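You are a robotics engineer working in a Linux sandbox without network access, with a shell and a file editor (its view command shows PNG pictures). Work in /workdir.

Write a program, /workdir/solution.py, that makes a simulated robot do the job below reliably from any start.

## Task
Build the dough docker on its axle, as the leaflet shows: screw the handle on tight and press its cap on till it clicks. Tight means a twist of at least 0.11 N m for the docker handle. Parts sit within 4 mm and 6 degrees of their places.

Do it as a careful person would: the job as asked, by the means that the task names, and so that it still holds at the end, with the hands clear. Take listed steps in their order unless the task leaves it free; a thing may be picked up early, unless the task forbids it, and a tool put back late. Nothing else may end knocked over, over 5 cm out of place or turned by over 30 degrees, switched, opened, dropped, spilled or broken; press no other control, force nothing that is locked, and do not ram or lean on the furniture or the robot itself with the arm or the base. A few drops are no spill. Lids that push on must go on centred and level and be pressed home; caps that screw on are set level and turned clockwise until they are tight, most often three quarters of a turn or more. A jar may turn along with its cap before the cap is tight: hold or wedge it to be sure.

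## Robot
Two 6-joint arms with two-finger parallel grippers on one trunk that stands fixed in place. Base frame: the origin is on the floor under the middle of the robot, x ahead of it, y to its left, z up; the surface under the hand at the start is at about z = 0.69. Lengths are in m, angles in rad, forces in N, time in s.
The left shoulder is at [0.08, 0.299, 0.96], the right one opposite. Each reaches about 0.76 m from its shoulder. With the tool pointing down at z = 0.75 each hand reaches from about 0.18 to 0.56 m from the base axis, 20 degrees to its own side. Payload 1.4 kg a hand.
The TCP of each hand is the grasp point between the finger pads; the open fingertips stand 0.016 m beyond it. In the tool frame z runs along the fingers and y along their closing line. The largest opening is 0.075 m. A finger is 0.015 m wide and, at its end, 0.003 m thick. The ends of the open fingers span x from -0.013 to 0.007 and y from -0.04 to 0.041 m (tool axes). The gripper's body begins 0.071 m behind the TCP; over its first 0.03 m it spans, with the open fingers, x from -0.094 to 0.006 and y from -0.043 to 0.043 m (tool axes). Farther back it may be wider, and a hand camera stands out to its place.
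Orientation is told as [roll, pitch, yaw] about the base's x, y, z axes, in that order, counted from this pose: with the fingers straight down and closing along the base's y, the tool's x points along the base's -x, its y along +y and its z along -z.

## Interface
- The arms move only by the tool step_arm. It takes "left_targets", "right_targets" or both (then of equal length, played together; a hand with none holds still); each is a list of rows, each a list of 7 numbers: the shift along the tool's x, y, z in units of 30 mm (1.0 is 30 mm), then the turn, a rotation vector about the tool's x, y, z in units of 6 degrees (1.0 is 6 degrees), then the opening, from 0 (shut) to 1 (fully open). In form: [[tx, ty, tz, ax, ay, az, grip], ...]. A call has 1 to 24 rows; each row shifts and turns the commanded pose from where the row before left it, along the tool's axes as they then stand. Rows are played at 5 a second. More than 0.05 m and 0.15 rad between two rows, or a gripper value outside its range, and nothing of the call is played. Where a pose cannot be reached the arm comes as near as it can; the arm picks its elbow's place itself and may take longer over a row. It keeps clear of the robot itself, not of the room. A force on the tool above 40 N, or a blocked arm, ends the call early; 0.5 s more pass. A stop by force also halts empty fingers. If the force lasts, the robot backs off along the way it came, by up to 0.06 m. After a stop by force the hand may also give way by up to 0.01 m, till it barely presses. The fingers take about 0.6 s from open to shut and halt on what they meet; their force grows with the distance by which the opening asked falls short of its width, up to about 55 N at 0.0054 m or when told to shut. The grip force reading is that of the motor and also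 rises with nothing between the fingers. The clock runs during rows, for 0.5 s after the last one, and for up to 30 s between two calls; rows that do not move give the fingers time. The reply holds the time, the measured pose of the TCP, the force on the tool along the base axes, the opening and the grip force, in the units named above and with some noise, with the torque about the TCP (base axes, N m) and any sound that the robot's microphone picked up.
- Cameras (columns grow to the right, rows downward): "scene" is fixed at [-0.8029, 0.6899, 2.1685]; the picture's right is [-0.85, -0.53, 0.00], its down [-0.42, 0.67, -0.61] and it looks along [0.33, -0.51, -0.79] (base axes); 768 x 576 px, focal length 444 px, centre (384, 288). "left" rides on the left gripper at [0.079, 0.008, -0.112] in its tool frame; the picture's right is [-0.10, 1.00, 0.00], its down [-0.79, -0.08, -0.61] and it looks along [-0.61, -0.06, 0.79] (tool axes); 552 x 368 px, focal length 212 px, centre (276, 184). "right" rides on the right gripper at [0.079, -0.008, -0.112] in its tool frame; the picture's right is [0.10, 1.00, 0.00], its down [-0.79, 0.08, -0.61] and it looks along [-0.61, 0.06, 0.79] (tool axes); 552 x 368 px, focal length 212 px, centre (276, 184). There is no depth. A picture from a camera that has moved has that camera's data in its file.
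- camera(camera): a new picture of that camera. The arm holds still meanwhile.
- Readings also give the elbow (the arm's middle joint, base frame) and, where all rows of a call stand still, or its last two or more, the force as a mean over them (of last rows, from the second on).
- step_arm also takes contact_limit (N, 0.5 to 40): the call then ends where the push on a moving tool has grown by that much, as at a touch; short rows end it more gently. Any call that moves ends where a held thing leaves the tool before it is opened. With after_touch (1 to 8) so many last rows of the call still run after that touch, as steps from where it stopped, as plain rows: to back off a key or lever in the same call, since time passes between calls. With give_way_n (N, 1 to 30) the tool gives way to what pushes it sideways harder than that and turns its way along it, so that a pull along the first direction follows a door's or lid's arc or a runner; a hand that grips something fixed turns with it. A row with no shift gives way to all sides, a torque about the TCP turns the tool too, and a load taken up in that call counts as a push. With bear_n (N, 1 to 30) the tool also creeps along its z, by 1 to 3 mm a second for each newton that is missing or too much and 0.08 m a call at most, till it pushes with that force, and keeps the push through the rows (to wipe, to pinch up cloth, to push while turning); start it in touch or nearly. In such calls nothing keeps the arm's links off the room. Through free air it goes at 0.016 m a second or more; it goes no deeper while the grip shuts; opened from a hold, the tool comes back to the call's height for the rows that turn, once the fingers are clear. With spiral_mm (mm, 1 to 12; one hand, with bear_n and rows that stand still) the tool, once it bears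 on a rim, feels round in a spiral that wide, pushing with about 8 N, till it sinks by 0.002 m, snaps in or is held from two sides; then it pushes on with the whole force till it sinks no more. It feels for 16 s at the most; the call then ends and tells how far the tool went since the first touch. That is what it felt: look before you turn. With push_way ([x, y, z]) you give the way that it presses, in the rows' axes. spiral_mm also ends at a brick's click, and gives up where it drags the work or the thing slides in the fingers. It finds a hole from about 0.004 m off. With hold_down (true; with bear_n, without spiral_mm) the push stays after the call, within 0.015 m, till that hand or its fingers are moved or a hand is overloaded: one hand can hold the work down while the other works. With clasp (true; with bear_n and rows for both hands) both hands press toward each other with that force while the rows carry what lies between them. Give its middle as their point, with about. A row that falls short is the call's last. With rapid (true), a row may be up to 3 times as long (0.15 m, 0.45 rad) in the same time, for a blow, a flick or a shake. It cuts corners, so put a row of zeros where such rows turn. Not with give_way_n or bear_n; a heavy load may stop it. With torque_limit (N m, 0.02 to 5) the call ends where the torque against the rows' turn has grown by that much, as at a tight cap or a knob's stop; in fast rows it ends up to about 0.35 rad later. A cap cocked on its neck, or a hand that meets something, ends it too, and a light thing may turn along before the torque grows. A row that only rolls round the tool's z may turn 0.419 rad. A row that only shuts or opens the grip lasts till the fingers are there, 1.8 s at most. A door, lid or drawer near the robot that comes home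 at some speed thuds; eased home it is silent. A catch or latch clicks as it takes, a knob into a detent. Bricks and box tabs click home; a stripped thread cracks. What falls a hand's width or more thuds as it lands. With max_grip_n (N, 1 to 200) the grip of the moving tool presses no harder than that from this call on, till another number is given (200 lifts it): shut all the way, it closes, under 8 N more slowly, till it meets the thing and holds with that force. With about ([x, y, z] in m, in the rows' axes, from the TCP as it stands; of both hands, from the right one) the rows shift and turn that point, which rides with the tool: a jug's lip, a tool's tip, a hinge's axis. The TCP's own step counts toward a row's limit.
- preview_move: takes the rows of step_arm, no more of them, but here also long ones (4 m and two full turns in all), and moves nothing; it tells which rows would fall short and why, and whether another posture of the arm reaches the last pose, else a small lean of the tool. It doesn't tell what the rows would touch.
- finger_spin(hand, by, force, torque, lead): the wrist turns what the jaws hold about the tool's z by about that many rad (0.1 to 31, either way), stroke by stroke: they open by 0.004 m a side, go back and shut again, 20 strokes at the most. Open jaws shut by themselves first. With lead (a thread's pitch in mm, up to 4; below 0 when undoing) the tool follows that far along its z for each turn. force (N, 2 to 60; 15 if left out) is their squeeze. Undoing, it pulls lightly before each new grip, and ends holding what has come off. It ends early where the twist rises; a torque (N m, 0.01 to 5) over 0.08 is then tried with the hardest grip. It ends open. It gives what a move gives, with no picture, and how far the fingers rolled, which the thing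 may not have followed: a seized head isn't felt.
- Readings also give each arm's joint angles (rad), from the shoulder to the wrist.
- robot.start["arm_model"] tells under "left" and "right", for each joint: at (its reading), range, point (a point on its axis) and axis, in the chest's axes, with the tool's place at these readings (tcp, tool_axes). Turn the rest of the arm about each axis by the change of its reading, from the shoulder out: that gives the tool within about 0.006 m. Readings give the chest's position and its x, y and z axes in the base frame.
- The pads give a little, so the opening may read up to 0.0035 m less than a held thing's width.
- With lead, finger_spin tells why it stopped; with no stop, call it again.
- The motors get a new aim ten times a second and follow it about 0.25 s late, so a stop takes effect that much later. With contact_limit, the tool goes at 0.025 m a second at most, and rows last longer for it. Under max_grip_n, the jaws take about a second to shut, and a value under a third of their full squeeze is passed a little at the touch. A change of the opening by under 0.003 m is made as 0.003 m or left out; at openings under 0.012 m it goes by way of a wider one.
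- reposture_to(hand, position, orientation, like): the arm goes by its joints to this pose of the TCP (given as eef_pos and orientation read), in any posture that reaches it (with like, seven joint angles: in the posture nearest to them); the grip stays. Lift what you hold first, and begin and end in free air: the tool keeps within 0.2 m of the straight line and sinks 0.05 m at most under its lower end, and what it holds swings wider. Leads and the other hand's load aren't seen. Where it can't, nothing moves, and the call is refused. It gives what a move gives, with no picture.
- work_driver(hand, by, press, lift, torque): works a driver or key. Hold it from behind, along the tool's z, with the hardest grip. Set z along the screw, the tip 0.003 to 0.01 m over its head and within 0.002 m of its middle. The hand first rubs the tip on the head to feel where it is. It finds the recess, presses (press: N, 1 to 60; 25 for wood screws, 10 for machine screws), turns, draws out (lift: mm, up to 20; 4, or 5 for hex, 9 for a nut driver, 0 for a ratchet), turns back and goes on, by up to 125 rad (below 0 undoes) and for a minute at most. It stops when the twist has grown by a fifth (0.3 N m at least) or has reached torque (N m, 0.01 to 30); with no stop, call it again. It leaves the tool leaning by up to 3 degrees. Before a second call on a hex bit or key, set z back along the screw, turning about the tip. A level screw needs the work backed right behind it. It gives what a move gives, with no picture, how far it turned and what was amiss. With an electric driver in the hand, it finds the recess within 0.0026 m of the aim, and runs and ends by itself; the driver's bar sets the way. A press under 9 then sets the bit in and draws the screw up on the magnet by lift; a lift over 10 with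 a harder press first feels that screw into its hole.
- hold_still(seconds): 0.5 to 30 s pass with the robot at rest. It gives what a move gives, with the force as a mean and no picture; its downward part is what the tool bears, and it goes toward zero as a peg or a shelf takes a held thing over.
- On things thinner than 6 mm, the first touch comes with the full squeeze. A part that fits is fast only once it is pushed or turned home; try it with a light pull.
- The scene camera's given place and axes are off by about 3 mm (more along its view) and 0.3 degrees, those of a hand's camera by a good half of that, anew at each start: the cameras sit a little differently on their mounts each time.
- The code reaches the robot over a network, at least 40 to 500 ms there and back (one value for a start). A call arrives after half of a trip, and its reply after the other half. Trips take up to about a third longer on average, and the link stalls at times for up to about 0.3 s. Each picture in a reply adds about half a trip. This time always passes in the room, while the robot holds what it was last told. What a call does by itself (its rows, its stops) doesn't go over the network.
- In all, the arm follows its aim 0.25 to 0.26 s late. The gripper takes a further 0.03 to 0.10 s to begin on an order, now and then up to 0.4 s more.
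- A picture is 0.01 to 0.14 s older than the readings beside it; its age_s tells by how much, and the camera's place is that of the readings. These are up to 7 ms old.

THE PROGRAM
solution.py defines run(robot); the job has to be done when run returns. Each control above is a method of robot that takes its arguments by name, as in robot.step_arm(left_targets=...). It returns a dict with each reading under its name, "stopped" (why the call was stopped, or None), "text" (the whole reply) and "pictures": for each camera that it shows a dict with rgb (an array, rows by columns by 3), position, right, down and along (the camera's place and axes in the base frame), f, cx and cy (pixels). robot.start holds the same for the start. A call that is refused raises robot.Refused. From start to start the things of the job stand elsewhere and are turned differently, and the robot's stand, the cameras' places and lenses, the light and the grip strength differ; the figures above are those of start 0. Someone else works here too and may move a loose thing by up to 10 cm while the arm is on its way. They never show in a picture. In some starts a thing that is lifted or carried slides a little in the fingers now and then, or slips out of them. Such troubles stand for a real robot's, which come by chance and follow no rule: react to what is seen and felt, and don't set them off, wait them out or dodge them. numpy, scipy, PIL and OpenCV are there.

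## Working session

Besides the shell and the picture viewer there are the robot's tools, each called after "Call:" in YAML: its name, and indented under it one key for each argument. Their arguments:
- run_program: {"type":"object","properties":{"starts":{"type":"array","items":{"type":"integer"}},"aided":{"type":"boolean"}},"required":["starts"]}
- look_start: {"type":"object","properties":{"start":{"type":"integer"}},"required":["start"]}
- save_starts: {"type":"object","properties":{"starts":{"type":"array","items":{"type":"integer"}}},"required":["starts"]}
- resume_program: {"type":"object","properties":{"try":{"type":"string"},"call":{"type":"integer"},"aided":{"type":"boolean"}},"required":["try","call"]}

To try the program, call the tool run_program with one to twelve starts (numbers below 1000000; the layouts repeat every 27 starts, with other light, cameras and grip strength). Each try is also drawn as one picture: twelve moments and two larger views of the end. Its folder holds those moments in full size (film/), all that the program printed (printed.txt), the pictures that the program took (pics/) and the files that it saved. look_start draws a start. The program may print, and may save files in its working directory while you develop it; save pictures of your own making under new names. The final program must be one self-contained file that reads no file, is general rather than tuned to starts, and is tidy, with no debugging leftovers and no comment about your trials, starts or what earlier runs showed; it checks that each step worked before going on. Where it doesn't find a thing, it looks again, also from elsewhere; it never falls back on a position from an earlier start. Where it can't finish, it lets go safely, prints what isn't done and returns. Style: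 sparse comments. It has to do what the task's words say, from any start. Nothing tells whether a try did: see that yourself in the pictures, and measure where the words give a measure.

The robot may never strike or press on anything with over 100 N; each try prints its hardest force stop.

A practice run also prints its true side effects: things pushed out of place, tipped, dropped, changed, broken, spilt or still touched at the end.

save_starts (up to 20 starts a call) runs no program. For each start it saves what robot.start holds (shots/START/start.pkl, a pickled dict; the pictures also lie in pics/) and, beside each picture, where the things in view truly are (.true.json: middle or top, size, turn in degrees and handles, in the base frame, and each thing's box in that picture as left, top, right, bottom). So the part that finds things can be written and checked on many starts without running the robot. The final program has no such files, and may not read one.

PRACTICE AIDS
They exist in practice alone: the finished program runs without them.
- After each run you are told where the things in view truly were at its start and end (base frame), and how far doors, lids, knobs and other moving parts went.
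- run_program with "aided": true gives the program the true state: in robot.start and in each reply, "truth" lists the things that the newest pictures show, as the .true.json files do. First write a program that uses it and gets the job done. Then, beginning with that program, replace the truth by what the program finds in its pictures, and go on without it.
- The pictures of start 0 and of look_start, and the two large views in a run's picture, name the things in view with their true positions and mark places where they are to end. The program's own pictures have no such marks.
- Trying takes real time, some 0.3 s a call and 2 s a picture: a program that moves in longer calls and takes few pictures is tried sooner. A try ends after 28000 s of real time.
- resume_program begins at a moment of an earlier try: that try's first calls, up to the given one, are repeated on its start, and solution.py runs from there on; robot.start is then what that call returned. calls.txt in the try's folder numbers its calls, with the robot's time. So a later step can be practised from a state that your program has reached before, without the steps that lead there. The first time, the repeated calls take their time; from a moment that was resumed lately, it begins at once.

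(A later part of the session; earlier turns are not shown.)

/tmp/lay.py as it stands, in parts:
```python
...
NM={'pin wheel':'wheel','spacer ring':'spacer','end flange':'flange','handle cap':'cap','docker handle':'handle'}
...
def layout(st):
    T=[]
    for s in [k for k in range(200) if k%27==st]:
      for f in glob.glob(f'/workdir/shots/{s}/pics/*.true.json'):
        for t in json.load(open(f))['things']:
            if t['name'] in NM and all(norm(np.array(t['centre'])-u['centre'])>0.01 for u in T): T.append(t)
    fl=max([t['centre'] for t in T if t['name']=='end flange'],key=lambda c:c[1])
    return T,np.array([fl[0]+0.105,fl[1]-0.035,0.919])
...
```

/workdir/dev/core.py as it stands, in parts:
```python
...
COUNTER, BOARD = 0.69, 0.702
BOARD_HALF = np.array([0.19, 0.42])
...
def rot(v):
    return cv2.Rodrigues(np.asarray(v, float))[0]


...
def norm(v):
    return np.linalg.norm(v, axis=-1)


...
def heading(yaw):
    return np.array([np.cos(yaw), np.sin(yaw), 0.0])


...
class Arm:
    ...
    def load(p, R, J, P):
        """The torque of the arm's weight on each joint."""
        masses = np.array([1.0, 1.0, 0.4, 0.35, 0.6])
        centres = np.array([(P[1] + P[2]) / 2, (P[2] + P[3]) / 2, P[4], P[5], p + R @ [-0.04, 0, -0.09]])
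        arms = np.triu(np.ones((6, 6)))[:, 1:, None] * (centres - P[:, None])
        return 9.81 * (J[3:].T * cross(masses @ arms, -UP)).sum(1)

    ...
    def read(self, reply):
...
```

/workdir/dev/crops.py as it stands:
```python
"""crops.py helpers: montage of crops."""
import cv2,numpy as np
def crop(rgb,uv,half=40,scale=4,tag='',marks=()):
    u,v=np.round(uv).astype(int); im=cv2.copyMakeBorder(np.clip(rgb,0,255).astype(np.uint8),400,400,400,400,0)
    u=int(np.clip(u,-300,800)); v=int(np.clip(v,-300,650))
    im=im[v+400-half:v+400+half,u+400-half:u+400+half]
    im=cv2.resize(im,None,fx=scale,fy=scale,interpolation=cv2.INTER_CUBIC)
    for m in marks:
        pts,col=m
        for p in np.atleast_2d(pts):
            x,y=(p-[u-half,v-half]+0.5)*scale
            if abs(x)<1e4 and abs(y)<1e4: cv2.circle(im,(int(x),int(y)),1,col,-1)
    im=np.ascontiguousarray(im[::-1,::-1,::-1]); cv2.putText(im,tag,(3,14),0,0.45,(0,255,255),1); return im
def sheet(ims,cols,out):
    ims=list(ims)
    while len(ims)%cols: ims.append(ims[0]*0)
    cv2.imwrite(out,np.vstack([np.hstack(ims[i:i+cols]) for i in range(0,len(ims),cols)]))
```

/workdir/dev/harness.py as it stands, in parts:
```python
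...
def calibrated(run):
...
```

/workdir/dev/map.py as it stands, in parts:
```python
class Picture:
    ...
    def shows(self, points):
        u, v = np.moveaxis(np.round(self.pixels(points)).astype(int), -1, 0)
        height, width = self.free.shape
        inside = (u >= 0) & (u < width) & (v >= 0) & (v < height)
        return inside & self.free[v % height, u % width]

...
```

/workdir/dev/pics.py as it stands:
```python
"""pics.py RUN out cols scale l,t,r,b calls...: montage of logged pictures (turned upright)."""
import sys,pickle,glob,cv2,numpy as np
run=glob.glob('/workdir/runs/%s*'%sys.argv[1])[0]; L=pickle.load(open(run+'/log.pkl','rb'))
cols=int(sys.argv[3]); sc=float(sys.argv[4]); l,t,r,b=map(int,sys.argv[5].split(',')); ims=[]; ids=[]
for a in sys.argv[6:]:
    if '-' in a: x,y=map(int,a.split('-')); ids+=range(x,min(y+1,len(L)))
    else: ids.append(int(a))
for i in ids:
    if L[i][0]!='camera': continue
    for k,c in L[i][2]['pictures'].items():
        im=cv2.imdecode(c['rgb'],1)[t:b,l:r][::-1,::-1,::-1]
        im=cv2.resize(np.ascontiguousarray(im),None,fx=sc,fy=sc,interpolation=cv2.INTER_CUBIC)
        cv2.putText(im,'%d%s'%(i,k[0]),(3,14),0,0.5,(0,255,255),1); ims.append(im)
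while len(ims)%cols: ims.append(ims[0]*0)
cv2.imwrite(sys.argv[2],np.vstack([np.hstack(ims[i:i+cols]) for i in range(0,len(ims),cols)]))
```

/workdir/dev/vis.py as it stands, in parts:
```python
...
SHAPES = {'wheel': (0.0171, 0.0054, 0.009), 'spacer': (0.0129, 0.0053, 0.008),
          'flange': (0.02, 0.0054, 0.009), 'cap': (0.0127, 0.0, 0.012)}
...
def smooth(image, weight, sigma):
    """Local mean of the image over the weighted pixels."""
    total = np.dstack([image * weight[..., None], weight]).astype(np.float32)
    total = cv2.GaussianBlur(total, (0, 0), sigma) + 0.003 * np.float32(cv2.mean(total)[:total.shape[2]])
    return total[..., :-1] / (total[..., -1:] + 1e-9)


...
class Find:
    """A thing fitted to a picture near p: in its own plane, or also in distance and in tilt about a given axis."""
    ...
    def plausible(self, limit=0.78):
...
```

```bash
cd /workdir; cat > /tmp/t30.py <<'E'
exec(open('/tmp/lay.py').read())
for st in range(27):
    T,axle=layout(st)
    from collections import Counter
    c=Counter(NM[t['name']] for t in T)
    odd=[(NM[t['name']],np.round(np.array(t['centre'])-[axle[0],axle[1],0],3).tolist(),t['tilt']) for t in T if t['tilt']>3 or abs(t['centre'][2]-(BOARD+(0.035 if NM[t['name']]=='handle' else SHAPES[NM[t['name']]][2]/2)))>0.002]
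    far=[(NM[t['name']],np.round(np.array(t['centre'])-[axle[0],axle[1],0],3).tolist()[:2]) for t in T if abs(t['centre'][0]-axle[0])>0.165 or abs(t['centre'][1]-axle[1])>0.38]
    print(st,axle[:2],dict(c),'ODD',odd,'FAR',far)
E
python3 /tmp/t30.py
```

```text
0 [0.409 0.14 ] {'flange': 2, 'wheel': 7, 'spacer': 6, 'handle': 1} ODD [] FAR [('wheel', [-0.025, 0.398]), ('wheel', [0.188, 0.341])]
1 [0.459 0.04 ] {'flange': 2, 'wheel': 7, 'spacer': 6, 'handle': 1} ODD [] FAR [('wheel', [0.174, 0.352])]
2 [0.459 0.04 ] {'flange': 2, 'wheel': 7, 'spacer': 6, 'handle': 1} ODD [] FAR [('wheel', [-0.01, 0.383]), ('wheel', [-0.176, 0.123])]
3 [0.459 0.14 ] {'flange': 2, 'wheel': 7, 'spacer': 6, 'handle': 1} ODD [] FAR []
4 [ 0.459 -0.01 ] {'flange': 2, 'wheel': 7, 'spacer': 6, 'handle': 1} ODD [] FAR [('wheel', [0.185, 0.359]), ('wheel', [-0.166, 0.067])]
5 [0.409 0.14 ] {'flange': 2, 'wheel': 7, 'spacer': 6, 'handle': 1} ODD [] FAR [('wheel', [0.054, 0.412])]
6 [0.509 0.14 ] {'flange': 2, 'wheel': 7, 'spacer': 6, 'handle': 1} ODD [] FAR [('wheel', [0.168, 0.318]), ('wheel', [-0.057, 0.396])]
7 [0.459 0.04 ] {'flange': 2, 'wheel': 7, 'spacer': 6, 'handle': 1} ODD [] FAR []
8 [0.359 0.14 ] {'flange': 2, 'wheel': 7, 'spacer': 6, 'handle': 1} ODD [('wheel', [0.205, 0.279, 0.701], 22)] FAR [('wheel', [0.205, 0.279]), ('wheel', [0.011, 0.393])]
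9 [0.409 0.14 ] {'flange': 2, 'wheel': 7, 'spacer': 6, 'handle': 1} ODD [] FAR [('wheel', [0.183, 0.295]), ('wheel', [0.139, 0.393])]
10 [ 0.459 -0.01 ] {'flange': 2, 'wheel': 7, 'spacer': 6, 'handle': 1} ODD [('wheel', [0.205, 0.311, 0.701], 21)] FAR [('wheel', [0.205, 0.311]), ('wheel', [-0.173, 0.154])]
11 [0.409 0.14 ] {'flange': 2, 'wheel': 7, 'spacer': 6, 'handle': 1} ODD [] FAR [('wheel', [0.184, 0.363])]
12 [0.359 0.19 ] {'flange': 2, 'wheel': 7, 'spacer': 6, 'handle': 1} ODD [] FAR []
13 [0.509 0.09 ] {'flange': 2, 'wheel': 7, 'spacer': 6, 'handle': 1} ODD [] FAR [('wheel', [0.115, 0.383]), ('wheel', [-0.169, 0.112])]
14 [0.459 0.04 ] {'flange': 2, 'wheel': 7, 'spacer': 6, 'handle': 1} ODD [] FAR []
15 [0.459 0.09 ] {'flange': 2, 'wheel': 7, 'spacer': 6, 'handle': 1} ODD [] FAR [('wheel', [0.177, 0.307]), ('wheel', [0.015, 0.407])]
16 [0.459 0.09 ] {'flange': 2, 'wheel': 7, 'spacer': 6, 'handle': 1} ODD [] FAR [('wheel', [0.183, 0.365])]
17 [0.459 0.09 ] {'flange': 2, 'wheel': 7, 'spacer': 6, 'handle': 1} ODD [] FAR []
18 [0.409 0.14 ] {'flange': 2, 'wheel': 7, 'spacer': 6, 'handle': 1} ODD [] FAR [('wheel', [0.183, 0.305])]
19 [0.359 0.14 ] {'flange': 2, 'wheel': 7, 'spacer': 6, 'handle': 1} ODD [] FAR [('wheel', [0.182, 0.274]), ('wheel', [-0.058, 0.398])]
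20 [0.409 0.14 ] {'flange': 2, 'wheel': 7, 'spacer': 6, 'handle': 1} ODD [] FAR [('wheel', [0.179, 0.293]), ('wheel', [0.176, 0.374]), ('wheel', [-0.173, 0.111]), ('wheel', [-0.052, 0.4])]
21 [ 0.459 -0.01 ] {'flange': 2, 'wheel': 7, 'spacer': 6, 'handle': 1} ODD [('wheel', [0.194, 0.322, 0.705], 30)] FAR [('wheel', [-0.007, 0.407]), ('wheel', [0.194, 0.322])]
22 [0.459 0.04 ] {'flange': 2, 'wheel': 7, 'spacer': 6, 'handle': 1} ODD [] FAR []
23 [0.459 0.14 ] {'flange': 2, 'wheel': 7, 'spacer': 6, 'handle': 1} ODD [] FAR [('wheel', [0.135, 0.393]), ('wheel', [0.028, 0.416])]
24 [0.409 0.14 ] {'flange': 2, 'wheel': 7, 'spacer': 6, 'handle': 1} ODD [] FAR []
25 [0.409 0.14 ] {'flange': 2, 'wheel': 7, 'spacer': 6, 'handle': 1} ODD [] FAR [('wheel', [0.049, 0.405])]
26 [0.459 0.14 ] {'flange': 2, 'wheel': 7, 'spacer': 6, 'handle': 1} ODD [] FAR [('wheel', [0.062, 0.41]), ('wheel', [0.173, 0.375])]
```

```bash
cd /workdir; for s in 8 10 21; do grep -n "look\|target\|slide\|hooked\|drawn\|slid\|was found" runs/023_start$s/notes.txt | sed -n 13,40p | cut -c1-170; echo; done; python3 dev/pics.py 023_start21 /tmp/v140.png 3 1 0,0,552,368 36-60
```

```text
28:[33] look right 5 5 0.0584
29:[36] look right 8 8 0.1094
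51:[40] look left 0 0 
52:[42] look left 1 1 0.8784
53:[44] look left 0 0 
54:[44] slide plan wheel [0.5656 0.4159 0.701 ] 0.02 ('left', array([ 0.424 ,  0.0972, -0.9004]), array([-0.09  ,  0.    ,  0.0055]))
55:[46]    target 0.6854 (np.True_, array([-3.3224, -0.0378]))
56:[46] look left 1 1 1.6423
58:[53] hooked [ 1.1337  1.1112 -5.415 ] [-1.4 -0.9  4.5] TRUE wheel d=[ 1.5 -3.8 -0. ] yaw -125.0 tilt 22
59:[56] drawn [10.6761 -1.6575 -3.3914] [ 1.  -0.3 -0.2]
60:[59]    target 0.5791 (np.True_, array([-3.112 , 11.2974]))
61:[59] look left 1 1 7.2047
62:[59] slid [ 7.1068 -1.1633  0.0023] TRUE wheel d=[-8.4 -1.1  0.5] yaw -123.0 tilt 0
64:[61]    target 0.5844 (np.True_, array([-1.0434,  0.2646]))
65:[61] look left 2 2 0.7506
68:[68]    target 0.631 (np.True_, array([-0.7678, -0.1143]))
69:[68] look left 1 1 0.3268
74:[73]    target 0.7211 (np.True_, array([-0.5963, -3.1328]))
75:[73] look left 1 1 1.2682
79:[76] look left 1 1 0.8288
82:[78] look left 0 0 
84:[84]    target 0.5575 (np.True_, array([ 0.01  , -1.7337]))
85:[84] look left 2 2 0.631

28:[33] look right 10 10 0.3333
29:[36] look right 10 10 0.1326
51:[40] look left 0 0 
52:[42] look left 2 2 1.6534
53:[44] look left 1 1 0.4089
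54:[44] slide plan wheel [0.6568 0.302  0.701 ] -1.0 []
57:    job.slide(mark, *plan)
59:TypeError: Job.slide() missing 3 required positional arguments: 'arm', 'R', and 'spot'

28:[33] look right 12 12 0.1144
29:[36] look right 10 10 0.1058
51:[40] look left 0 0 
52:[42] look left 2 2 0.7094
53:[44] look left 0 0 
54:[44] slide plan wheel [0.6509 0.3128 0.705 ] 0.02 ('left', array([ 0.6441,  0.014 , -0.7648]), array([-0.06  ,  0.    ,  0.0015]))
55:[46]    target 0.7518 (np.True_, array([ 1.0479, -0.9521]))
56:[46] look left 1 1 1.0
58:[52] hooked [-0.4655 -1.1687  0.3126] [-1.5  0.3  4.2] TRUE wheel d=[-3.3  0.9 -1. ] yaw -55.0 tilt 0
59:[54] drawn [ 0.8331 -1.8872 -5.3402] [ 1.9  0.6 -1.8]
60:[57]    target 0.8327 (False, array([5.7222, 9.7196]))
61:[57] look left 1 1 14.2765
62:[57] slid [24.4718  1.1324  0.0129] TRUE wheel d=[-49.1   0.8   0.5] yaw -52.0 tilt 0
64:[59]    target 0.8564 (np.True_, array([ 4.175 , 14.1929]))
65:[59] look left 1 1 5.0089
68:[70]    target 0.5886 (np.True_, array([-0.7733,  5.2664]))
69:[70] look left 1 1 3.0199
74:[78]    target 0.5874 (np.True_, array([-0.1083,  0.5792]))
75:[78] look left 1 1 0.3438
79:[81] look left 0 0 
82:[84] look left 3 3 2.2969
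84:[90]    target 0.3773 (np.True_, array([-0.179 ,  2.7787]))
85:[90] look left 4 4 1.5849
```

View /tmp/v140.png

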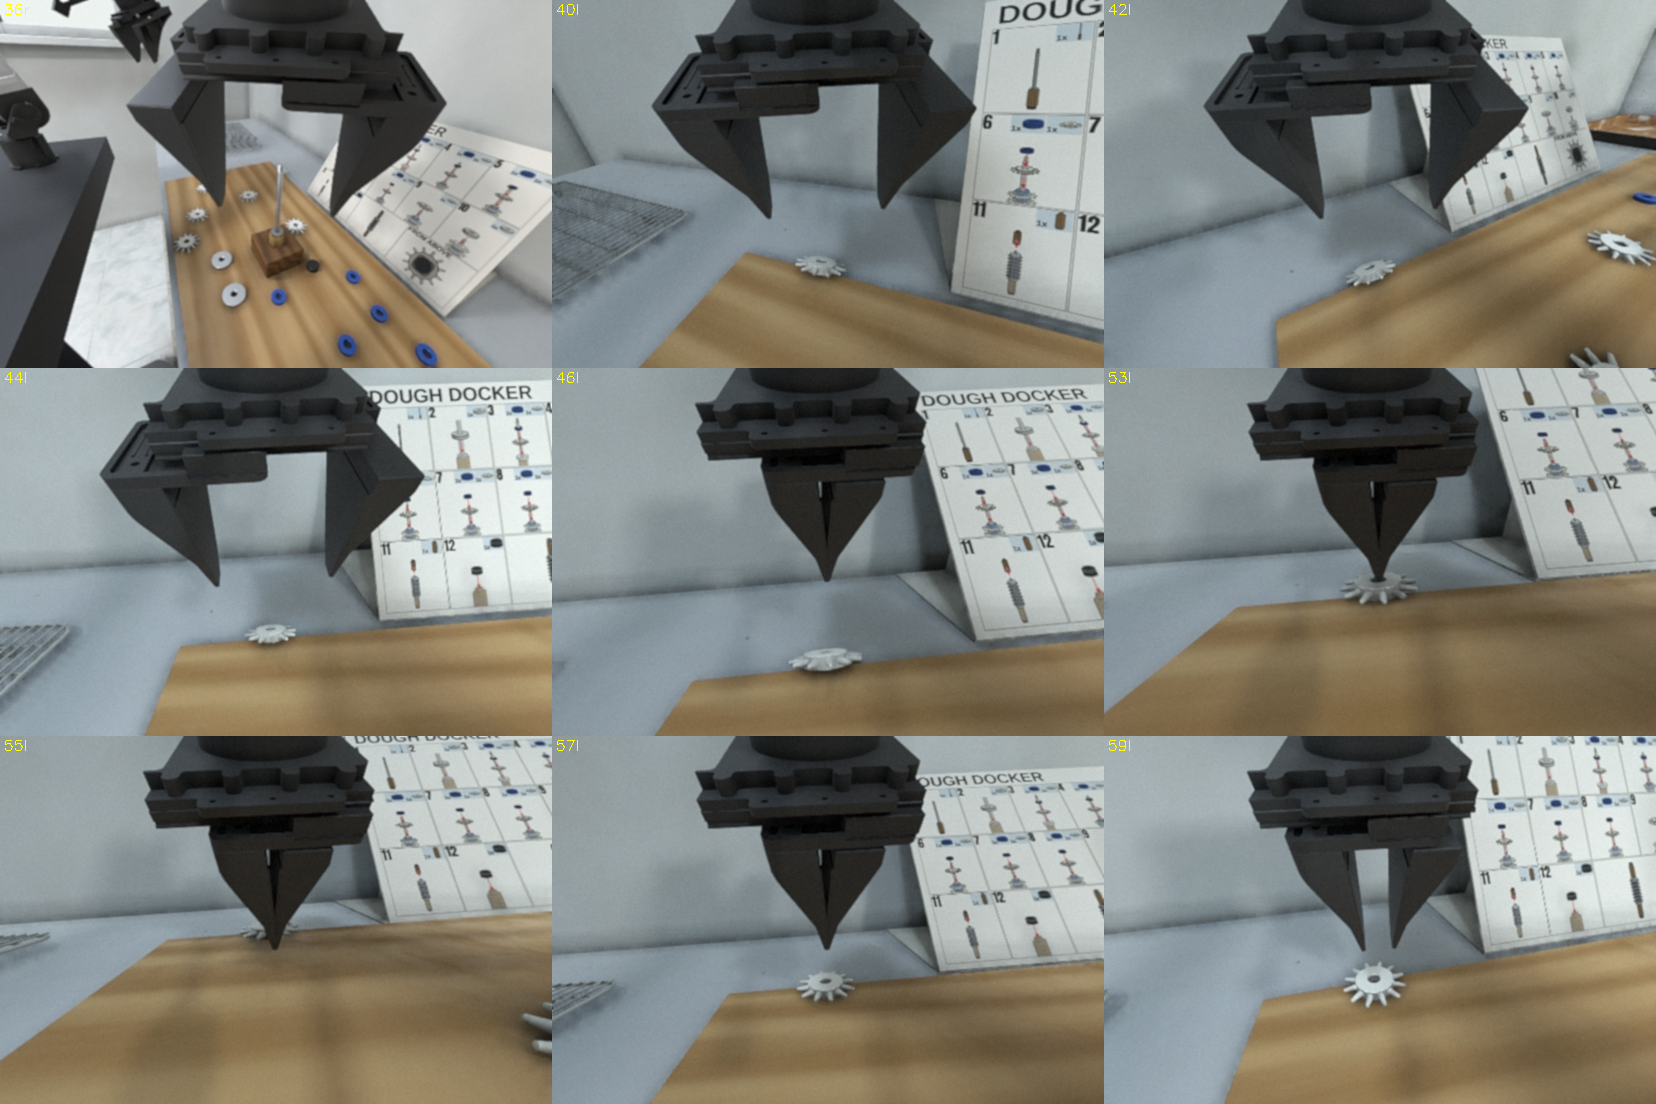

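```bash
cd /workdir; cat > /tmp/t31.py <<'E'
import sys; sys.path.insert(0,'/workdir/dev')
from harness import *
for run in sys.argv[1:]:
    arms,P=calibrated(run)
    L=pickle.load(open(glob.glob('/workdir/runs/%s*'%run)[0]+'/log.pkl','rb'))
    T=L[0][2]['truth']; fl=max([t['centre'] for t in T if t['name']=='end flange'],key=lambda c:c[1]); ax=np.array([fl[0]+0.105,fl[1]-0.035,BOARD+0.001])
    tl=[t for t in T if t['name']=='pin wheel' and t['tilt']>5]
    print(run,ax,[(t['centre'],t['tilt']) for t in tl])
    for p in P:
        if p.i>47: break
        t0=time.time(); out=[]
        for k in range(4):
            o,a=heading(k*np.pi/2),heading((k+1)*np.pi/2); d,l=np.roll(BOARD_HALF,k)
            for s in np.arange(-l,l,0.024):
                q=ax+(d+0.01)*o+s*a
                if not p.shows(q) or norm(q-p.p)>0.45: continue
                up=rot(0.43*a)
                if (p.p-q)@up[:,2]<0.1*norm(p.p-q): continue
                f=Find(p,'wheel',q,up,reach=0.013)
                if f.misfit<0.9: out.append((round(f.misfit,2),bool(f.plausible(1)),(f.p-ax).round(3).tolist(),round(float(f.colour.sum()/f.ground.sum()),2),round(norm(q-p.p),2)))
        print(p.i,p.arm.side,'%.1fs'%(time.time()-t0),sorted(out)[:4])
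E
python3 /tmp/t31.py 023_start8 023_start10 023_start21 2>&1 | sed 's/np.float64//g;s/np.float32//g' | cut -c1-260
```

```text
023_start8 [0.359 0.14  0.703] [([0.564, 0.419, 0.701], 22)]
7 left 0.2s []
9 left 0.5s [((0.85), True, [0.181, 0.059, 0.009], 0.69, (0.44)), ((0.85), True, [0.182, 0.051, 0.008], 0.67, (0.45)), ((0.87), False, [0.171, 0.212, 0.013], 0.86, (0.44)), ((0.9), True, [0.204, 0.158, -0.002], 1.63, (0.44))]
11 left 0.3s []
13 left 0.0s []
15 left 0.3s [((0.85), True, [-0.202, -0.177, -0.001], 0.9, (0.45)), ((0.85), True, [-0.201, -0.106, -0.001], 0.8, (0.42)), ((0.86), True, [-0.202, -0.162, -0.001], 0.81, (0.44)), ((0.86), True, [-0.202, -0.132, -0.001], 0.8, (0.43))]
17 left 0.0s []
20 left 0.2s [((0.86), True, [0.178, 0.129, 0.01], 0.67, (0.45))]
23 right 0.3s []
25 right 0.4s [((0.89), True, [0.189, -0.332, 0.005], 1.23, (0.45)), ((0.9), True, [0.189, -0.348, 0.005], 1.19, (0.45))]
27 right 0.7s [((0.84), True, [0.075, -0.422, 0.004], 0.7, (0.44)), ((0.85), True, [-0.202, -0.214, -0.001], 2.85, (0.44)), ((0.86), True, [-0.201, -0.255, -0.0], 0.96, (0.42)), ((0.87), True, [-0.082, -0.437, -0.003], 0.6, (0.39))]
29 right 0.2s [((0.87), False, [0.119, -0.452, -0.01], 0.4, (0.43)), ((0.9), False, [0.143, -0.452, -0.01], 0.38, (0.44))]
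31 right 0.3s [((0.8), False, [-0.195, -0.149, 0.002], 1.0, (0.42)), ((0.85), False, [-0.195, -0.125, 0.002], 1.02, (0.43)), ((0.85), True, [-0.204, -0.166, -0.002], 0.79, (0.42)), ((0.86), False, [-0.194, -0.111, 0.003], 1.04, (0.44))]
33 right 0.0s []
36 right 0.3s []
40 left 1.8s [((0.66), True, [0.203, 0.279, -0.001], 1.84, (0.24)), ((0.84), True, [0.192, 0.322, 0.004], 1.04, (0.28)), ((0.86), True, [0.172, 0.432, -0.001], 1.32, (0.32)), ((0.87), True, [0.105, 0.432, -0.001], 1.31, (0.31))]
42 left 1.8s [((0.69), True, [0.203, 0.279, -0.001], 1.82, (0.25)), ((0.88), True, [0.204, 0.323, -0.002], 1.28, (0.25)), ((0.9), True, [0.183, 0.044, 0.008], 0.75, (0.38))]
44 left 2.0s [((0.7), True, [0.203, 0.278, -0.001], 1.83, (0.24)), ((0.89), True, [0.199, 0.322, 0.0], 1.21, (0.25))]
46 left 2.2s [((0.76), True, [0.203, 0.278, -0.001], 1.81, (0.19))]
023_start10 [ 0.459 -0.01   0.703] [([0.664, 0.301, 0.701], 21)]
7 left 0.6s []
9 left 0.4s []
11 left 0.9s [((0.88), True, [-0.211, 0.174, -0.005], 1.05, (0.4)), ((0.89), False, [-0.213, 0.148, -0.006], 1.28, (0.41))]
13 left 0.0s []
15 left 0.5s [((0.81), True, [-0.196, 0.117, 0.002], 1.0, (0.4)), ((0.84), True, [-0.191, 0.132, 0.004], 0.88, (0.39))]
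17 left 0.0s []
20 left 0.2s []
23 right 0.5s [((0.89), True, [-0.207, -0.352, -0.003], 1.1, (0.4)), ((0.89), True, [-0.202, -0.393, -0.001], 1.09, (0.4))]
25 right 0.3s []
27 right 0.6s [((0.83), True, [-0.214, -0.08, -0.007], 1.1, (0.43)), ((0.87), True, [-0.214, -0.103, -0.006], 0.99, (0.42))]
29 right 0.0s []
31 right 0.4s [((0.89), True, [-0.191, -0.095, 0.004], 1.06, (0.4))]
33 right 0.0s []
36 right 0.3s []
40 left 1.8s [((0.69), True, [0.203, 0.311, -0.001], 1.82, (0.24)), ((0.69), True, [0.203, 0.311, -0.001], 1.82, (0.25)), ((0.86), True, [0.172, 0.433, -0.001], 1.28, (0.29)), ((0.87), True, [0.211, 0.264, -0.005], 1.3, (0.24))]
42 left 1.3s [((0.64), True, [0.204, 0.312, -0.002], 1.78, (0.25)), ((0.64), True, [0.204, 0.312, -0.002], 1.79, (0.24)), ((0.81), True, [0.219, 0.104, -0.009], 1.38, (0.34)), ((0.83), False, [0.171, 0.039, 0.013], 0.91, (0.43))]
44 left 1.5s [((0.7), True, [0.204, 0.311, -0.002], 1.81, (0.24)), ((0.7), True, [0.204, 0.311, -0.002], 1.83, (0.24)), ((0.81), False, [0.218, 0.178, -0.008], 1.11, (0.28)), ((0.81), False, [0.219, -0.006, -0.009], 1.02, (0.37))]
023_start21 [ 0.459 -0.01   0.703] [([0.653, 0.312, 0.705], 30)]
7 left 0.3s [((0.89), True, [-0.051, 0.418, 0.006], 0.95, (0.44))]
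9 left 0.4s [((0.8), True, [-0.011, 0.411, 0.009], 1.83, (0.41)), ((0.84), True, [-0.045, 0.429, 0.0], 0.95, (0.4)), ((0.86), True, [0.034, 0.417, 0.006], 1.1, (0.43)), ((0.88), True, [-0.039, 0.424, 0.003], 1.04, (0.4))]
11 left 0.7s [((0.87), True, [-0.206, 0.223, -0.003], 1.3, (0.4)), ((0.89), True, [-0.208, 0.179, -0.004], 1.37, (0.41))]
13 left 0.0s []
15 left 0.4s [((0.8), True, [-0.183, 0.109, 0.008], 0.85, (0.4))]
17 left 0.0s []
20 left 0.2s []
23 right 0.5s [((0.86), True, [-0.202, -0.376, -0.001], 0.99, (0.4))]
25 right 0.3s []
27 right 0.8s []
29 right 0.0s []
31 right 0.4s [((0.86), True, [-0.206, -0.097, -0.003], 1.08, (0.4)), ((0.87), True, [-0.2, -0.032, 0.0], 1.01, (0.41))]
33 right 0.0s []
36 right 0.3s []
40 left 2.0s [((0.73), True, [0.195, 0.322, 0.002], 1.52, (0.26)), ((0.76), True, [0.159, 0.435, -0.002], 1.26, (0.28)), ((0.76), True, [0.162, 0.435, -0.002], 1.28, (0.29)), ((0.78), True, [0.173, 0.434, -0.002], 1.3, (0.3))]
42 left 1.2s [((0.69), True, [0.195, 0.322, 0.002], 1.54, (0.26)), ((0.74), True, [0.195, 0.321, 0.002], 1.49, (0.26)), ((0.75), True, [0.176, 0.083, 0.011], 0.9, (0.41)), ((0.75), True, [0.177, 0.078, 0.01], 0.91, (0.43))]
44 left 1.7s [((0.7), True, [0.195, 0.321, 0.002], 1.56, (0.26)), ((0.72), True, [0.176, 0.171, 0.011], 0.76, (0.3)), ((0.72), True, [0.177, 0.184, 0.011], 0.76, (0.29)), ((0.75), True, [0.175, 0.165, 0.011], 0.76, (0.32))]
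46 left 1.8s [((0.72), True, [0.193, 0.321, 0.003], 1.58, (0.19)), ((0.73), True, [0.193, 0.32, 0.003], 1.55, (0.19)), ((0.81), True, [0.198, 0.228, 0.001], 1.32, (0.21)), ((0.82), True, [0.194, 0.188, 0.003], 1.61, (0.23))]
```

```bash
cd /workdir; for s in 29 31 36 40 41 42 43; do echo "== $s"; grep "stroke\|crack" runs/021_start$s/notes.txt | awk '{print}' | sed 's/  */ /g' | tail -7 | cut -c1-170; grep -c stroke runs/021_start$s/notes.txt; done
```

```text
== 29
[945] stroke 0.2231 -1.3513 0 [-0.6915 -2.077 0.3368] 0.0254 [-3. -0.1 0.2] [-0.06 -0.01 0.07]
[949] stroke 0.2202 -1.3548 0 [ 0.317 -2.8184 -0.3246] 0.0254 [-2.7 0.7 -0.3] [-0.04 0. 0.05]
[953] stroke 0.2228 -1.3526 0 [-0.3457 -2.3451 -1.3884] 0.0254 [-1.7 0.7 0. ] [-0.06 0.05 0.06]
[957] stroke 0.2191 -1.3479 0 [-0.1548 -1.8516 0.4436] 0.0254 [-3. 0.8 0.4] [-0.05 0.04 0.07]
[961] stroke 0.2181 -1.3343 0 [-0.1579 -2.5192 -0.7883] 0.0254 [-2.9 -0.1 -0.1] [0.11 0.11 0.22]
[965] stroke 0.2212 0.121 1 [ 2.7643 -0.3753 -0.4961] 0.0257 [-0.7 1. -1.7] [0.2 0.01 0.11]
[969] stroke 0.1532 0.1166 2 [ 0.0632 -1.6116 -1.2281] 0.0257 [-2. -0.9 -0.9] [ 0.18 -0.06 0.14]
18
== 31
[883] stroke 0.125 -1.4449 0 [-0.4645 -2.0878 0.0533] 0.0252 [-3. 0.4 0.1] [0.01 0.03 0.04]
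[887] stroke 0.1298 -1.4469 0 [-0.5649 -2.9546 -1.875 ] 0.0252 [-3.9 1.3 -0.9] [-0.12 -0.01 0.05]
[892] stroke 0.128 -1.4455 0 [-0.5714 -0.6062 -2.3531] 0.0252 [-1.7 0.1 0.3] [0.03 0.03 0.06]
[897] stroke 0.1215 -1.4493 0 [-1.644 -2.2368 -0.8623] 0.0252 [-2.5 0.2 -0.5] [-0.1 -0.05 0.08]
[902] stroke 0.1178 -1.4359 0 [ 0.1672 -1.5407 -0.1593] 0.0254 [-2.6 -0.1 -0.1] [-0.02 -0.07 0.25]
[907] stroke 0.1213 -0.0205 1 [-0.9765 -0.4402 1.1755] 0.0257 [-1.4 0.2 0.7] [ 0.25 -0.05 0.06]
[911] stroke 0.0019 -0.0778 2 [ 0.099 -0.0855 -1.7293] 0.0265 [-1.1 -0.9 -2.2] [ 0.23 -0.04 0.06]
18
== 36
[766] stroke 0.361 -1.2045 0 [-0.2742 -1.4763 -0.2626] 0.0253 [-2.3 -0.7 -0.3] [0.01 0.09 0.03]
[770] stroke 0.3593 -1.2008 0 [ 0.4006 -2.0345 -0.106 ] 0.0253 [-1.9 0.8 0.7] [-0.01 0.07 0.05]
[774] stroke 0.3657 -1.204 0 [-0.6222 -2.7563 -0.4909] 0.0253 [-1.6 -0.1 0. ] [-0.03 0.09 0.02]
[778] stroke 0.3582 -1.2026 0 [-0.3879 -2.6467 -0.0407] 0.0253 [-2.5 -0.7 -0.5] [-0.05 0.09 0.04]
[782] stroke 0.3623 -1.1857 0 [ 0.6767 -1.4858 -0.1963] 0.0253 [-2.4 1. 0.2] [-0.1 0.07 0.24]
[786] stroke 0.3762 0.1397 1 [ 2.3165 1.6536 -0.2753] 0.0271 [-1.1 0.5 1.6] [ 0.14 -0.04 0.01]
[790] stroke 0.2168 0.1813 2 [-1.3346 1.21 -0.861 ] 0.0264 [-0.4 0.3 -0.2] [0.15 0. 0.04]
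18
== 40
[763] stroke 0.3405 -1.2164 0 [-2.1671 -0.606 0.611 ] 0.0253 [-3.3 0.1 0. ] [0. 0.11 0.04]
[768] stroke 0.3453 -1.2203 0 [-1.8697 -0.5353 -2.1445] 0.0253 [-3.6 1.4 -0.3] [-0.02 0.02 0.04]
[772] stroke 0.3437 -1.2181 0 [-1.6052 -1.1659 2.6293] 0.0253 [-3.3 1.5 0.8] [-0.08 0.06 0.05]
[776] stroke 0.3417 -1.2177 0 [-2.1755 -1.9443 1.42 ] 0.0253 [-2.9 1.6 0.6] [-0.02 0.06 0.05]
[783] stroke 0.342 -1.207 0 [-1.0719 -0.9196 -3.2042] 0.0253 [-3.7 0.6 -2. ] [-0.02 -0.02 0.25]
[787] stroke 0.3554 0.2231 1 [1.7518 0.6858 1.765 ] 0.0258 [-0.6 -0.4 -0.1] [ 0.18 -0.02 0.25]
[791] stroke 0.2478 0.2062 2 [ 0.8204 0.0999 -0.9645] 0.0262 [-1.8 -1. -1.1] [ 0.2 -0.04 0.19]
18
== 41
[910] stroke 0.2351 -1.3558 0 [ 0.065 -0.7666 -1.2084] 0.0255 [-2.4 0.9 -1. ] [-0.02 0. 0.12]
[914] stroke 0.2133 0.1004 1 [-0.1967 -0.5017 -2.0697] 0.0258 [-1.4 0.9 -0.1] [ 0.08 -0.04 0.04]
[918] stroke 0.1142 -1.3421 0 [ 1.2829 -6.7037 1.3182] 0.0253 [-1.3 -0.9 -0.5] [0.01 0.02 0.16]
[923] stroke 0.2288 0.0666 1 [ 0.5491 -0.1319 -0.9785] 0.0262 [-1.1 -0.2 0.7] [0.16 0. 0.12]
[927] stroke 0.0917 -1.3377 0 [ 0.1369 -7.4979 0.5642] 0.0252 [-1.3 -0.6 -2.1] [ 0.05 -0.01 0.25]
[933] stroke 0.2399 0.1262 1 [ 0.8723 0.1529 -5.2228] 0.0256 [-1.2 2.2 -0.3] [0. 0.01 0.01]
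[937] stroke 0.1454 0.1181 2 [ 0.8504 0.7626 -0.663 ] 0.0256 [-2.6 1.7 -1.1] [ 0.09 -0.01 0.07]
28
== 42
[860] stroke 0.3078 -1.2565 0 [-0.7981 0.6529 0.3617] 0.0255 [-2.1 1.5 -0.5] [0.07 0.07 0.07]
[864] stroke 0.309 -1.2601 0 [-1.3381 0.4558 0.5321] 0.0255 [-2.4 2.1 0.8] [0.03 0.06 0.07]
[868] stroke 0.3098 -1.2407 0 [ 0.0939 0.315 -0.552 ] 0.0255 [-2.1 0.6 -0.5] [-0.09 0.06 0.26]
[872] stroke 0.3134 0.1735 1 [-0.6771 -0.1149 0.9823] 0.0262 [-0.9 0.5 -0.3] [ 0.08 -0.02 0.01]
[876] stroke 0.185 -1.2487 0 [ 1.6232 -3.2286 -0.0545] 0.0255 [-3.2 0.6 -0.2] [-0.01 -0.01 0.08]
[880] stroke 0.3286 0.2158 1 [ 0.1402 0.3482 -0.2181] 0.0258 [-0.9 0. 0.5] [0.08 0. 0. ]
[884] stroke 0.2499 0.2207 2 [-0.0586 0.655 -1.0282] 0.0255 [-0.8 0.9 -0.5] [ 0.1 -0.04 0.03]
20
== 43
[728] stroke 0.3034 -1.2658 0 [-1.0807 -1.2618 -0.1496] 0.0252 [-1.8 0.9 -0.1] [-0.01 0.07 0.06]
[732] stroke 0.3019 -1.2709 0 [ 0.3861 -1.8444 -1.0181] 0.0252 [-3.2 1.4 0.5] [-0.03 0.06 0.03]
[736] stroke 0.301 -1.2649 0 [-0.5473 -2.0366 0.1476] 0.0252 [-2.2 1.1 2.2] [0.01 0.17 0.06]
[740] stroke 0.302 -1.2672 0 [-0.6327 -1.8904 -1.0961] 0.0252 [-2.3 0.6 0.6] [-0.07 0.03 0.06]
[744] stroke 0.3009 -1.2507 0 [ 0.4699 -1.6652 -0.0187] 0.0252 [-2.5 0.8 0.6] [-0.01 0.22 0.22]
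[748] stroke 0.3059 0.1647 1 [1.5007 1.2318 0.0568] 0.026 [-1.4 1.1 0.7] [0.17 0.03 0.03]
[752] stroke 0.2066 0.1901 2 [-0.3035 1.6104 -0.7481] 0.026 [-0.9 -0.2 0.3] [0.17 0.02 0.12]
18
```

```bash
cd /workdir; grep -h "  held" runs/021_start*/notes.txt | sed 's/[][]/ /g' | awk '{m=$3; d=sqrt($4*$4+$5*$5+$6*$6); printf "%.2f %.1f w=%s\n", m, d, $10}' | sort -n | awk '{a[NR]=$0} END{for(i=1;i<=20;i++) print a[int(NR*i/20)]; print NR}'; grep -h "  held" runs/021_start*/notes.txt | sed 's/[][]/ /g' | awk '{m=$3; d=sqrt($4*$4+$5*$5+$6*$6); if (d>3.5 || m>0.8) print}' | cut -c1-170 | head -40; grep -B6 -A3 "TROUBLE.*slipped\|DROPPED" runs/021_start*/notes.txt | cut -c1-190 | head -60
```

```text
0.40 0.4 w=0.0253
0.43 2.0 w=0.0252
0.55 1.4 w=0.0247
0.57 1.8 w=0.0329
0.59 0.7 w=0.0243
0.61 0.1 w=0.0312
0.62 1.1 w=0.0375
0.64 0.1 w=0.0248
0.65 1.0 w=0.0239
0.67 0.1 w=0.0323
0.68 0.4 w=0.0248
0.69 0.9 w=0.024
0.70 1.1 w=0.0315
0.72 0.1 w=0.0248
0.73 0.0 w=0.0245
0.74 0.3 w=0.0382
0.76 0.1 w=0.0388
0.79 0.0 w=0.0382
0.83 0.3 w=0.0313
0.96 0.5 w=0.0314
802
 218     held 0.5767  -3.5082  1.5296 -0.      0.0 0.2667 w 0.0329 TRUE wheel d=  3.2  1.3 -0.4  yaw -7.0 tilt 1
 440     held 0.4834  -4.5349  1.4727  0.      0.0 0.2678 w 0.0316 TRUE wheel d=  3.8  1.6 -0.3  yaw 63.0 tilt 1
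 647     held 0.825   9.9972 -0.2007  0.      0.0 0.2428 w 0.0324 TRUE wheel d= 10.4 -0.2  1.1  yaw -43.0 tilt 10
 649     held 0.8305  -6.9398  0.79    0.      0.0 0.2058 w 0.0324 TRUE wheel d=  1.3 -3.3 -0.8  yaw -89.0 tilt 10
 651     held 0.8656   0.8863 -0.5865 -0.      0.0 0.247 w 0.0324 TRUE wheel d=  1.4 -4.1  0.1  yaw -85.0 tilt 10
 658     held 0.8653  -0.7604  0.4309 -0.      0.0 0.2484 w 0.0324 TRUE wheel d=  2.  -3.2  0.3  yaw -85.0 tilt 10
 660     held 0.8683   0.9188 -0.8056  0.      0.0 0.2312 w 0.0322 TRUE wheel d=  1.1 -4.7  0.3  yaw -84.0 tilt 10
 787     held 0.4337    2.8414   0.4923 -13.7329  -0.204 0.0 w 0.0251 TRUE handle d=  3.9 -5.  -1.3  yaw -49.0 tilt 14
 53     held 0.8023  -0.2456  0.0607 -0.      0.0 0.2618 w 0.0382 TRUE flange d= -6.5  3.7  1.   yaw -87.0 tilt 1
 305     held 0.8408  -1.154  -0.2494 -0.      0.0 0.2722 w 0.0329 TRUE wheel d= -10.6   2.2   1.1  yaw -155.0 tilt 1
 52     held 0.9148   0.3603 -0.4406 -0.      0.0 0.2618 w 0.0373 TRUE flange d=  4.9 -0.7 -0.2  yaw -116.0 tilt 1
 54     held 0.8706  -0.3677  0.7323  0.      0.0 0.2618 w 0.0373 TRUE flange d=  3.4  0.2 -0.6  yaw -117.0 tilt 1
 61     held 0.9194   0.3948 -0.7215  0.      0.0 0.2618 w 0.0373 TRUE flange d= 4.1 0.2 1.7  yaw -116.0 tilt 1
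 63     held 0.8613  -0.5215  0.7865 -0.      0.0 0.2618 w 0.0373 TRUE flange d= 3.9 1.1 1.2  yaw -116.0 tilt 1
 108     held 0.9016  -1.7764 -0.8237  0.      0.0 0.2619 w 0.0314 TRUE wheel d= 3.7 1.1 1.3  yaw -108.0 tilt 1
 111     held 0.9452  -6.673  -0.2167  0.      0.0 0.2402 w 0.0314 TRUE wheel d= -1.7  5.5  0.4  yaw -47.0 tilt 1
 113     held 0.9558  -0.023   0.4882  0.      0.0 0.2524 w 0.0314 TRUE wheel d= -2.   5.8  1.   yaw -45.0 tilt 1
 119     held 0.9396  2.1042 4.4614 0.      0.0 0.2598 w 0.0314 TRUE wheel d= 3.4 7.2 0.9  yaw -45.0 tilt 1
 121     held 0.9053   4.3573 -4.4712 -0.      0.0 0.2546 w 0.0314 TRUE wheel d= 3.4 1.3 1.2  yaw -45.0 tilt 0
 163     held 0.8616   2.843  0.576 -0.     0.0 0.2618 w 0.0238 TRUE ring d= 1.3 1.5 0.9  yaw -42.0 tilt 4
 166     held 0.8691  -1.5301 -0.4742  0.      0.0 0.2618 w 0.0238 TRUE ring d= 0.7 4.5 2.   yaw -80.0 tilt 4
 168     held 0.8942   1.1319 -0.2967  0.      0.0 0.2618 w 0.0238 TRUE ring d= 1.7 3.8 1.6  yaw -80.0 tilt 4
 173     held 0.8676  -0.9891  0.217   0.      0.0 0.2618 w 0.0238 TRUE ring d= 0.6 3.9 1.4  yaw -80.0 tilt 4
 175     held 0.9067   0.3442 -0.0913  0.      0.0 0.2618 w 0.0238 TRUE ring d= 1.9 4.1 2.2  yaw -80.0 tilt 4
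 182     held 0.8688  -0.2074  0.1805 -0.      0.0 0.2618 w 0.0238 TRUE ring d= 0.9 3.8 1.5  yaw -80.0 tilt 4
 184     held 0.91   0.9101 -0.3598  0.      0.0 0.2618 w 0.0238 TRUE ring d= 1.3 3.1 1.9  yaw -80.0 tilt 4
 249     held 0.8063   0.0094 -0.0225  0.      0.0 0.2618 w 0.0248 TRUE ring d= 4.7 0.9 0.5  yaw -31.0 tilt 0
 317     held 0.849  -0.2402 -0.6546 -0.      0.0 0.2618 w 0.0244 TRUE ring d= 3.7 1.4 1.3  yaw 71.0 tilt 0
 319     held 0.8539  -0.3095  0.2684 -0.      0.0 0.2618 w 0.0244 TRUE ring d= 3.6 1.2 1.3  yaw 71.0 tilt 1
 361     held 0.7484  -4.9374  0.0578  0.      0.0 0.2655 w 0.0317 TRUE wheel d= 3.7 2.4 0.5  yaw 99.0 tilt 0
 456     held 0.8793   3.0453 -0.0204  0.      0.0 0.2688 w 0.0314 TRUE wheel d= 4.3 1.4 0.4  yaw 67.0 tilt 1
 458     held 0.8044  -0.7921 -0.1259 -0.      0.0 0.0986 w 0.0314 TRUE wheel d=  4.5  0.  -0.6  yaw -9.0 tilt 2
 460     held 0.8314  -0.0918  0.2279 -0.      0.0 0.2701 w 0.0314 TRUE wheel d= 3.8 1.1 1.   yaw 0.0 tilt 2
 482     held 0.7466  -5.5218 -2.331  -0.      0.0 0.2618 w 0.0241 TRUE ring d= -3.3  1.9  0.1  yaw 106.0 tilt 0
 52     held 0.8511  -0.042  -0.0546 -0.      0.0 0.2618 w 0.0388 TRUE flange d=  0.5 -1.7 -1.   yaw -98.0 tilt 0
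 54     held 0.8467   0.0025 -0.1463 -0.      0.0 0.2618 w 0.0388 TRUE flange d= -0.  -1.6  0.8  yaw -98.0 tilt 0
 64     held 0.8404  0.1041 0.0132 0.      0.0 0.2618 w 0.0388 TRUE flange d= -0.5 -1.2  0.7  yaw -97.0 tilt 1
 66     held 0.8277  -0.0497  0.0419  0.      0.0 0.2618 w 0.0388 TRUE flange d=  0.2 -1.9  1.   yaw -97.0 tilt 0
 245     held 0.7902  -6.8896  2.4519  0.      0.0 0.2618 w 0.0245 TRUE ring d= -6.1  5.1  0.4  yaw -37.0 tilt 0
 248     held 0.6538   8.2019 -0.2706  0.      0.0 0.2618 w 0.0245 TRUE ring d= -0.1 -2.  -1.2  yaw -35.0 tilt 1
runs/021_start31/notes.txt-[296]    solid block 0.5541 [ 4.1 -0.1]
runs/021_start31/notes.txt-[296]    solid handle 0.3887 [-0.1  1. ]
runs/021_start31/notes.txt-[296] look right 3 3 0.47
runs/021_start31/notes.txt-[296] put [0.3474 0.0079 0.706 ] 0.8197 0.0221
runs/021_start31/notes.txt-[297] STOP step_arm stopped in row 10 (right hand): the held thing left the tool; the commanded pose is now the measured one
runs/021_start31/notes.txt-[297] TEXT step_arm stopped in row 10 (right hand): the held thing left the tool; the commanded pose is now the measured one
runs/021_start31/notes.txt:[297] TROUBLE the spacer slipped out of the fingers
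runs/021_start31/notes.txt-[297] search spacer [ 0.3876 -0.1749  0.702 ]
runs/021_start31/notes.txt-[299]    solid handle 0.4963 [-0.1  1.2]
runs/021_start31/notes.txt-[299]    new spacer [ 0.4207 -0.1852  0.706 ] 0.4988
--
runs/021_start42/notes.txt-[612]    target 0.6807 (np.True_, array([-0.1548, -1.79  ]))
runs/021_start42/notes.txt-[612] look left 1 1 0.8176
runs/021_start42/notes.txt-[612] seen [1.9963 0.0267 3.8091] -0.675
runs/021_start42/notes.txt-[613] shut 0.0315 [3.0228 1.9111 4.891 ] [-2.8 -0.9  6.5]
runs/021_start42/notes.txt-[614] STOP step_arm stopped in row 12 (left hand): the held thing left the tool; the commanded pose is now the measured one
runs/021_start42/notes.txt-[614] TEXT step_arm stopped in row 12 (left hand): the held thing left the tool; the commanded pose is now the measured one
runs/021_start42/notes.txt:[614] TROUBLE the wheel slipped out of the fingers
runs/021_start42/notes.txt-[614] search wheel [0.4699 0.5004 0.702 ]
runs/021_start42/notes.txt-[616]    new wheel [0.4696 0.5065 0.7065] 0.3835
runs/021_start42/notes.txt-[616] look left 1 1 0.0
--
runs/021_start43/notes.txt-[598] look left 2 2 2.6219
runs/021_start43/notes.txt-[598] touch -0.1925
runs/021_start43/notes.txt-[598] seen [-0.9637  0.4244  0.5575] -0.1561
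runs/021_start43/notes.txt-[599] shut 0.0384 [-0.0422  1.1753  0.5658] [-2.   1.4  8.3]
runs/021_start43/notes.txt-[600] STOP step_arm stopped in row 11 (left hand): the held thing left the tool; the commanded pose is now the measured one
runs/021_start43/notes.txt-[600] TEXT step_arm stopped in row 11 (left hand): the held thing left the tool; the commanded pose is now the measured one
runs/021_start43/notes.txt:[600] TROUBLE the flange slipped out of the fingers
runs/021_start43/notes.txt-[600] search flange [0.3518 0.047  0.702 ]
runs/021_start43/notes.txt-[602]    new flange [0.3629 0.0427 0.7065] 0.502
runs/021_start43/notes.txt-[602] look left 2 2 0.7666
--
runs/021_start45/notes.txt-[289] seen [ 0.3688 -0.1471  3.4742] -0.9868
runs/021_start45/notes.txt-[290] shut 0.0324 [1.6363 0.7892 4.4244] [-1.4  0.4  8.9]
runs/021_start45/notes.txt-[292]    held 0.535 [ 0.2306 -1.5309 -0.    ] 0.0 0.249 w 0.0324 TRUE wheel d=[ 8.4 -4.8 -0.2] yaw -107.0 tilt 2
runs/021_start45/notes.txt-[292] look left 1 1 0.0787
runs/021_start45/notes.txt-[293] STOP step_arm stopped in row 12 (left hand): the held thing left the tool; the commanded pose is now the measured one
runs/021_start45/notes.txt-[293] TEXT step_arm heard: thud | stopped in row 12 (left hand): the held thing left the tool; the commanded pose is now the measured one
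runs/021_start45/notes.txt:[293] TROUBLE the wheel slipped out of the fingers
runs/021_start45/notes.txt-[293] search wheel [0.4089 0.2734 0.702 ]
runs/021_start45/notes.txt-[295]    new wheel [0.4023 0.299  0.7065] 0.3145
runs/021_start45/notes.txt-[295] look left 4 4 0.2416
```

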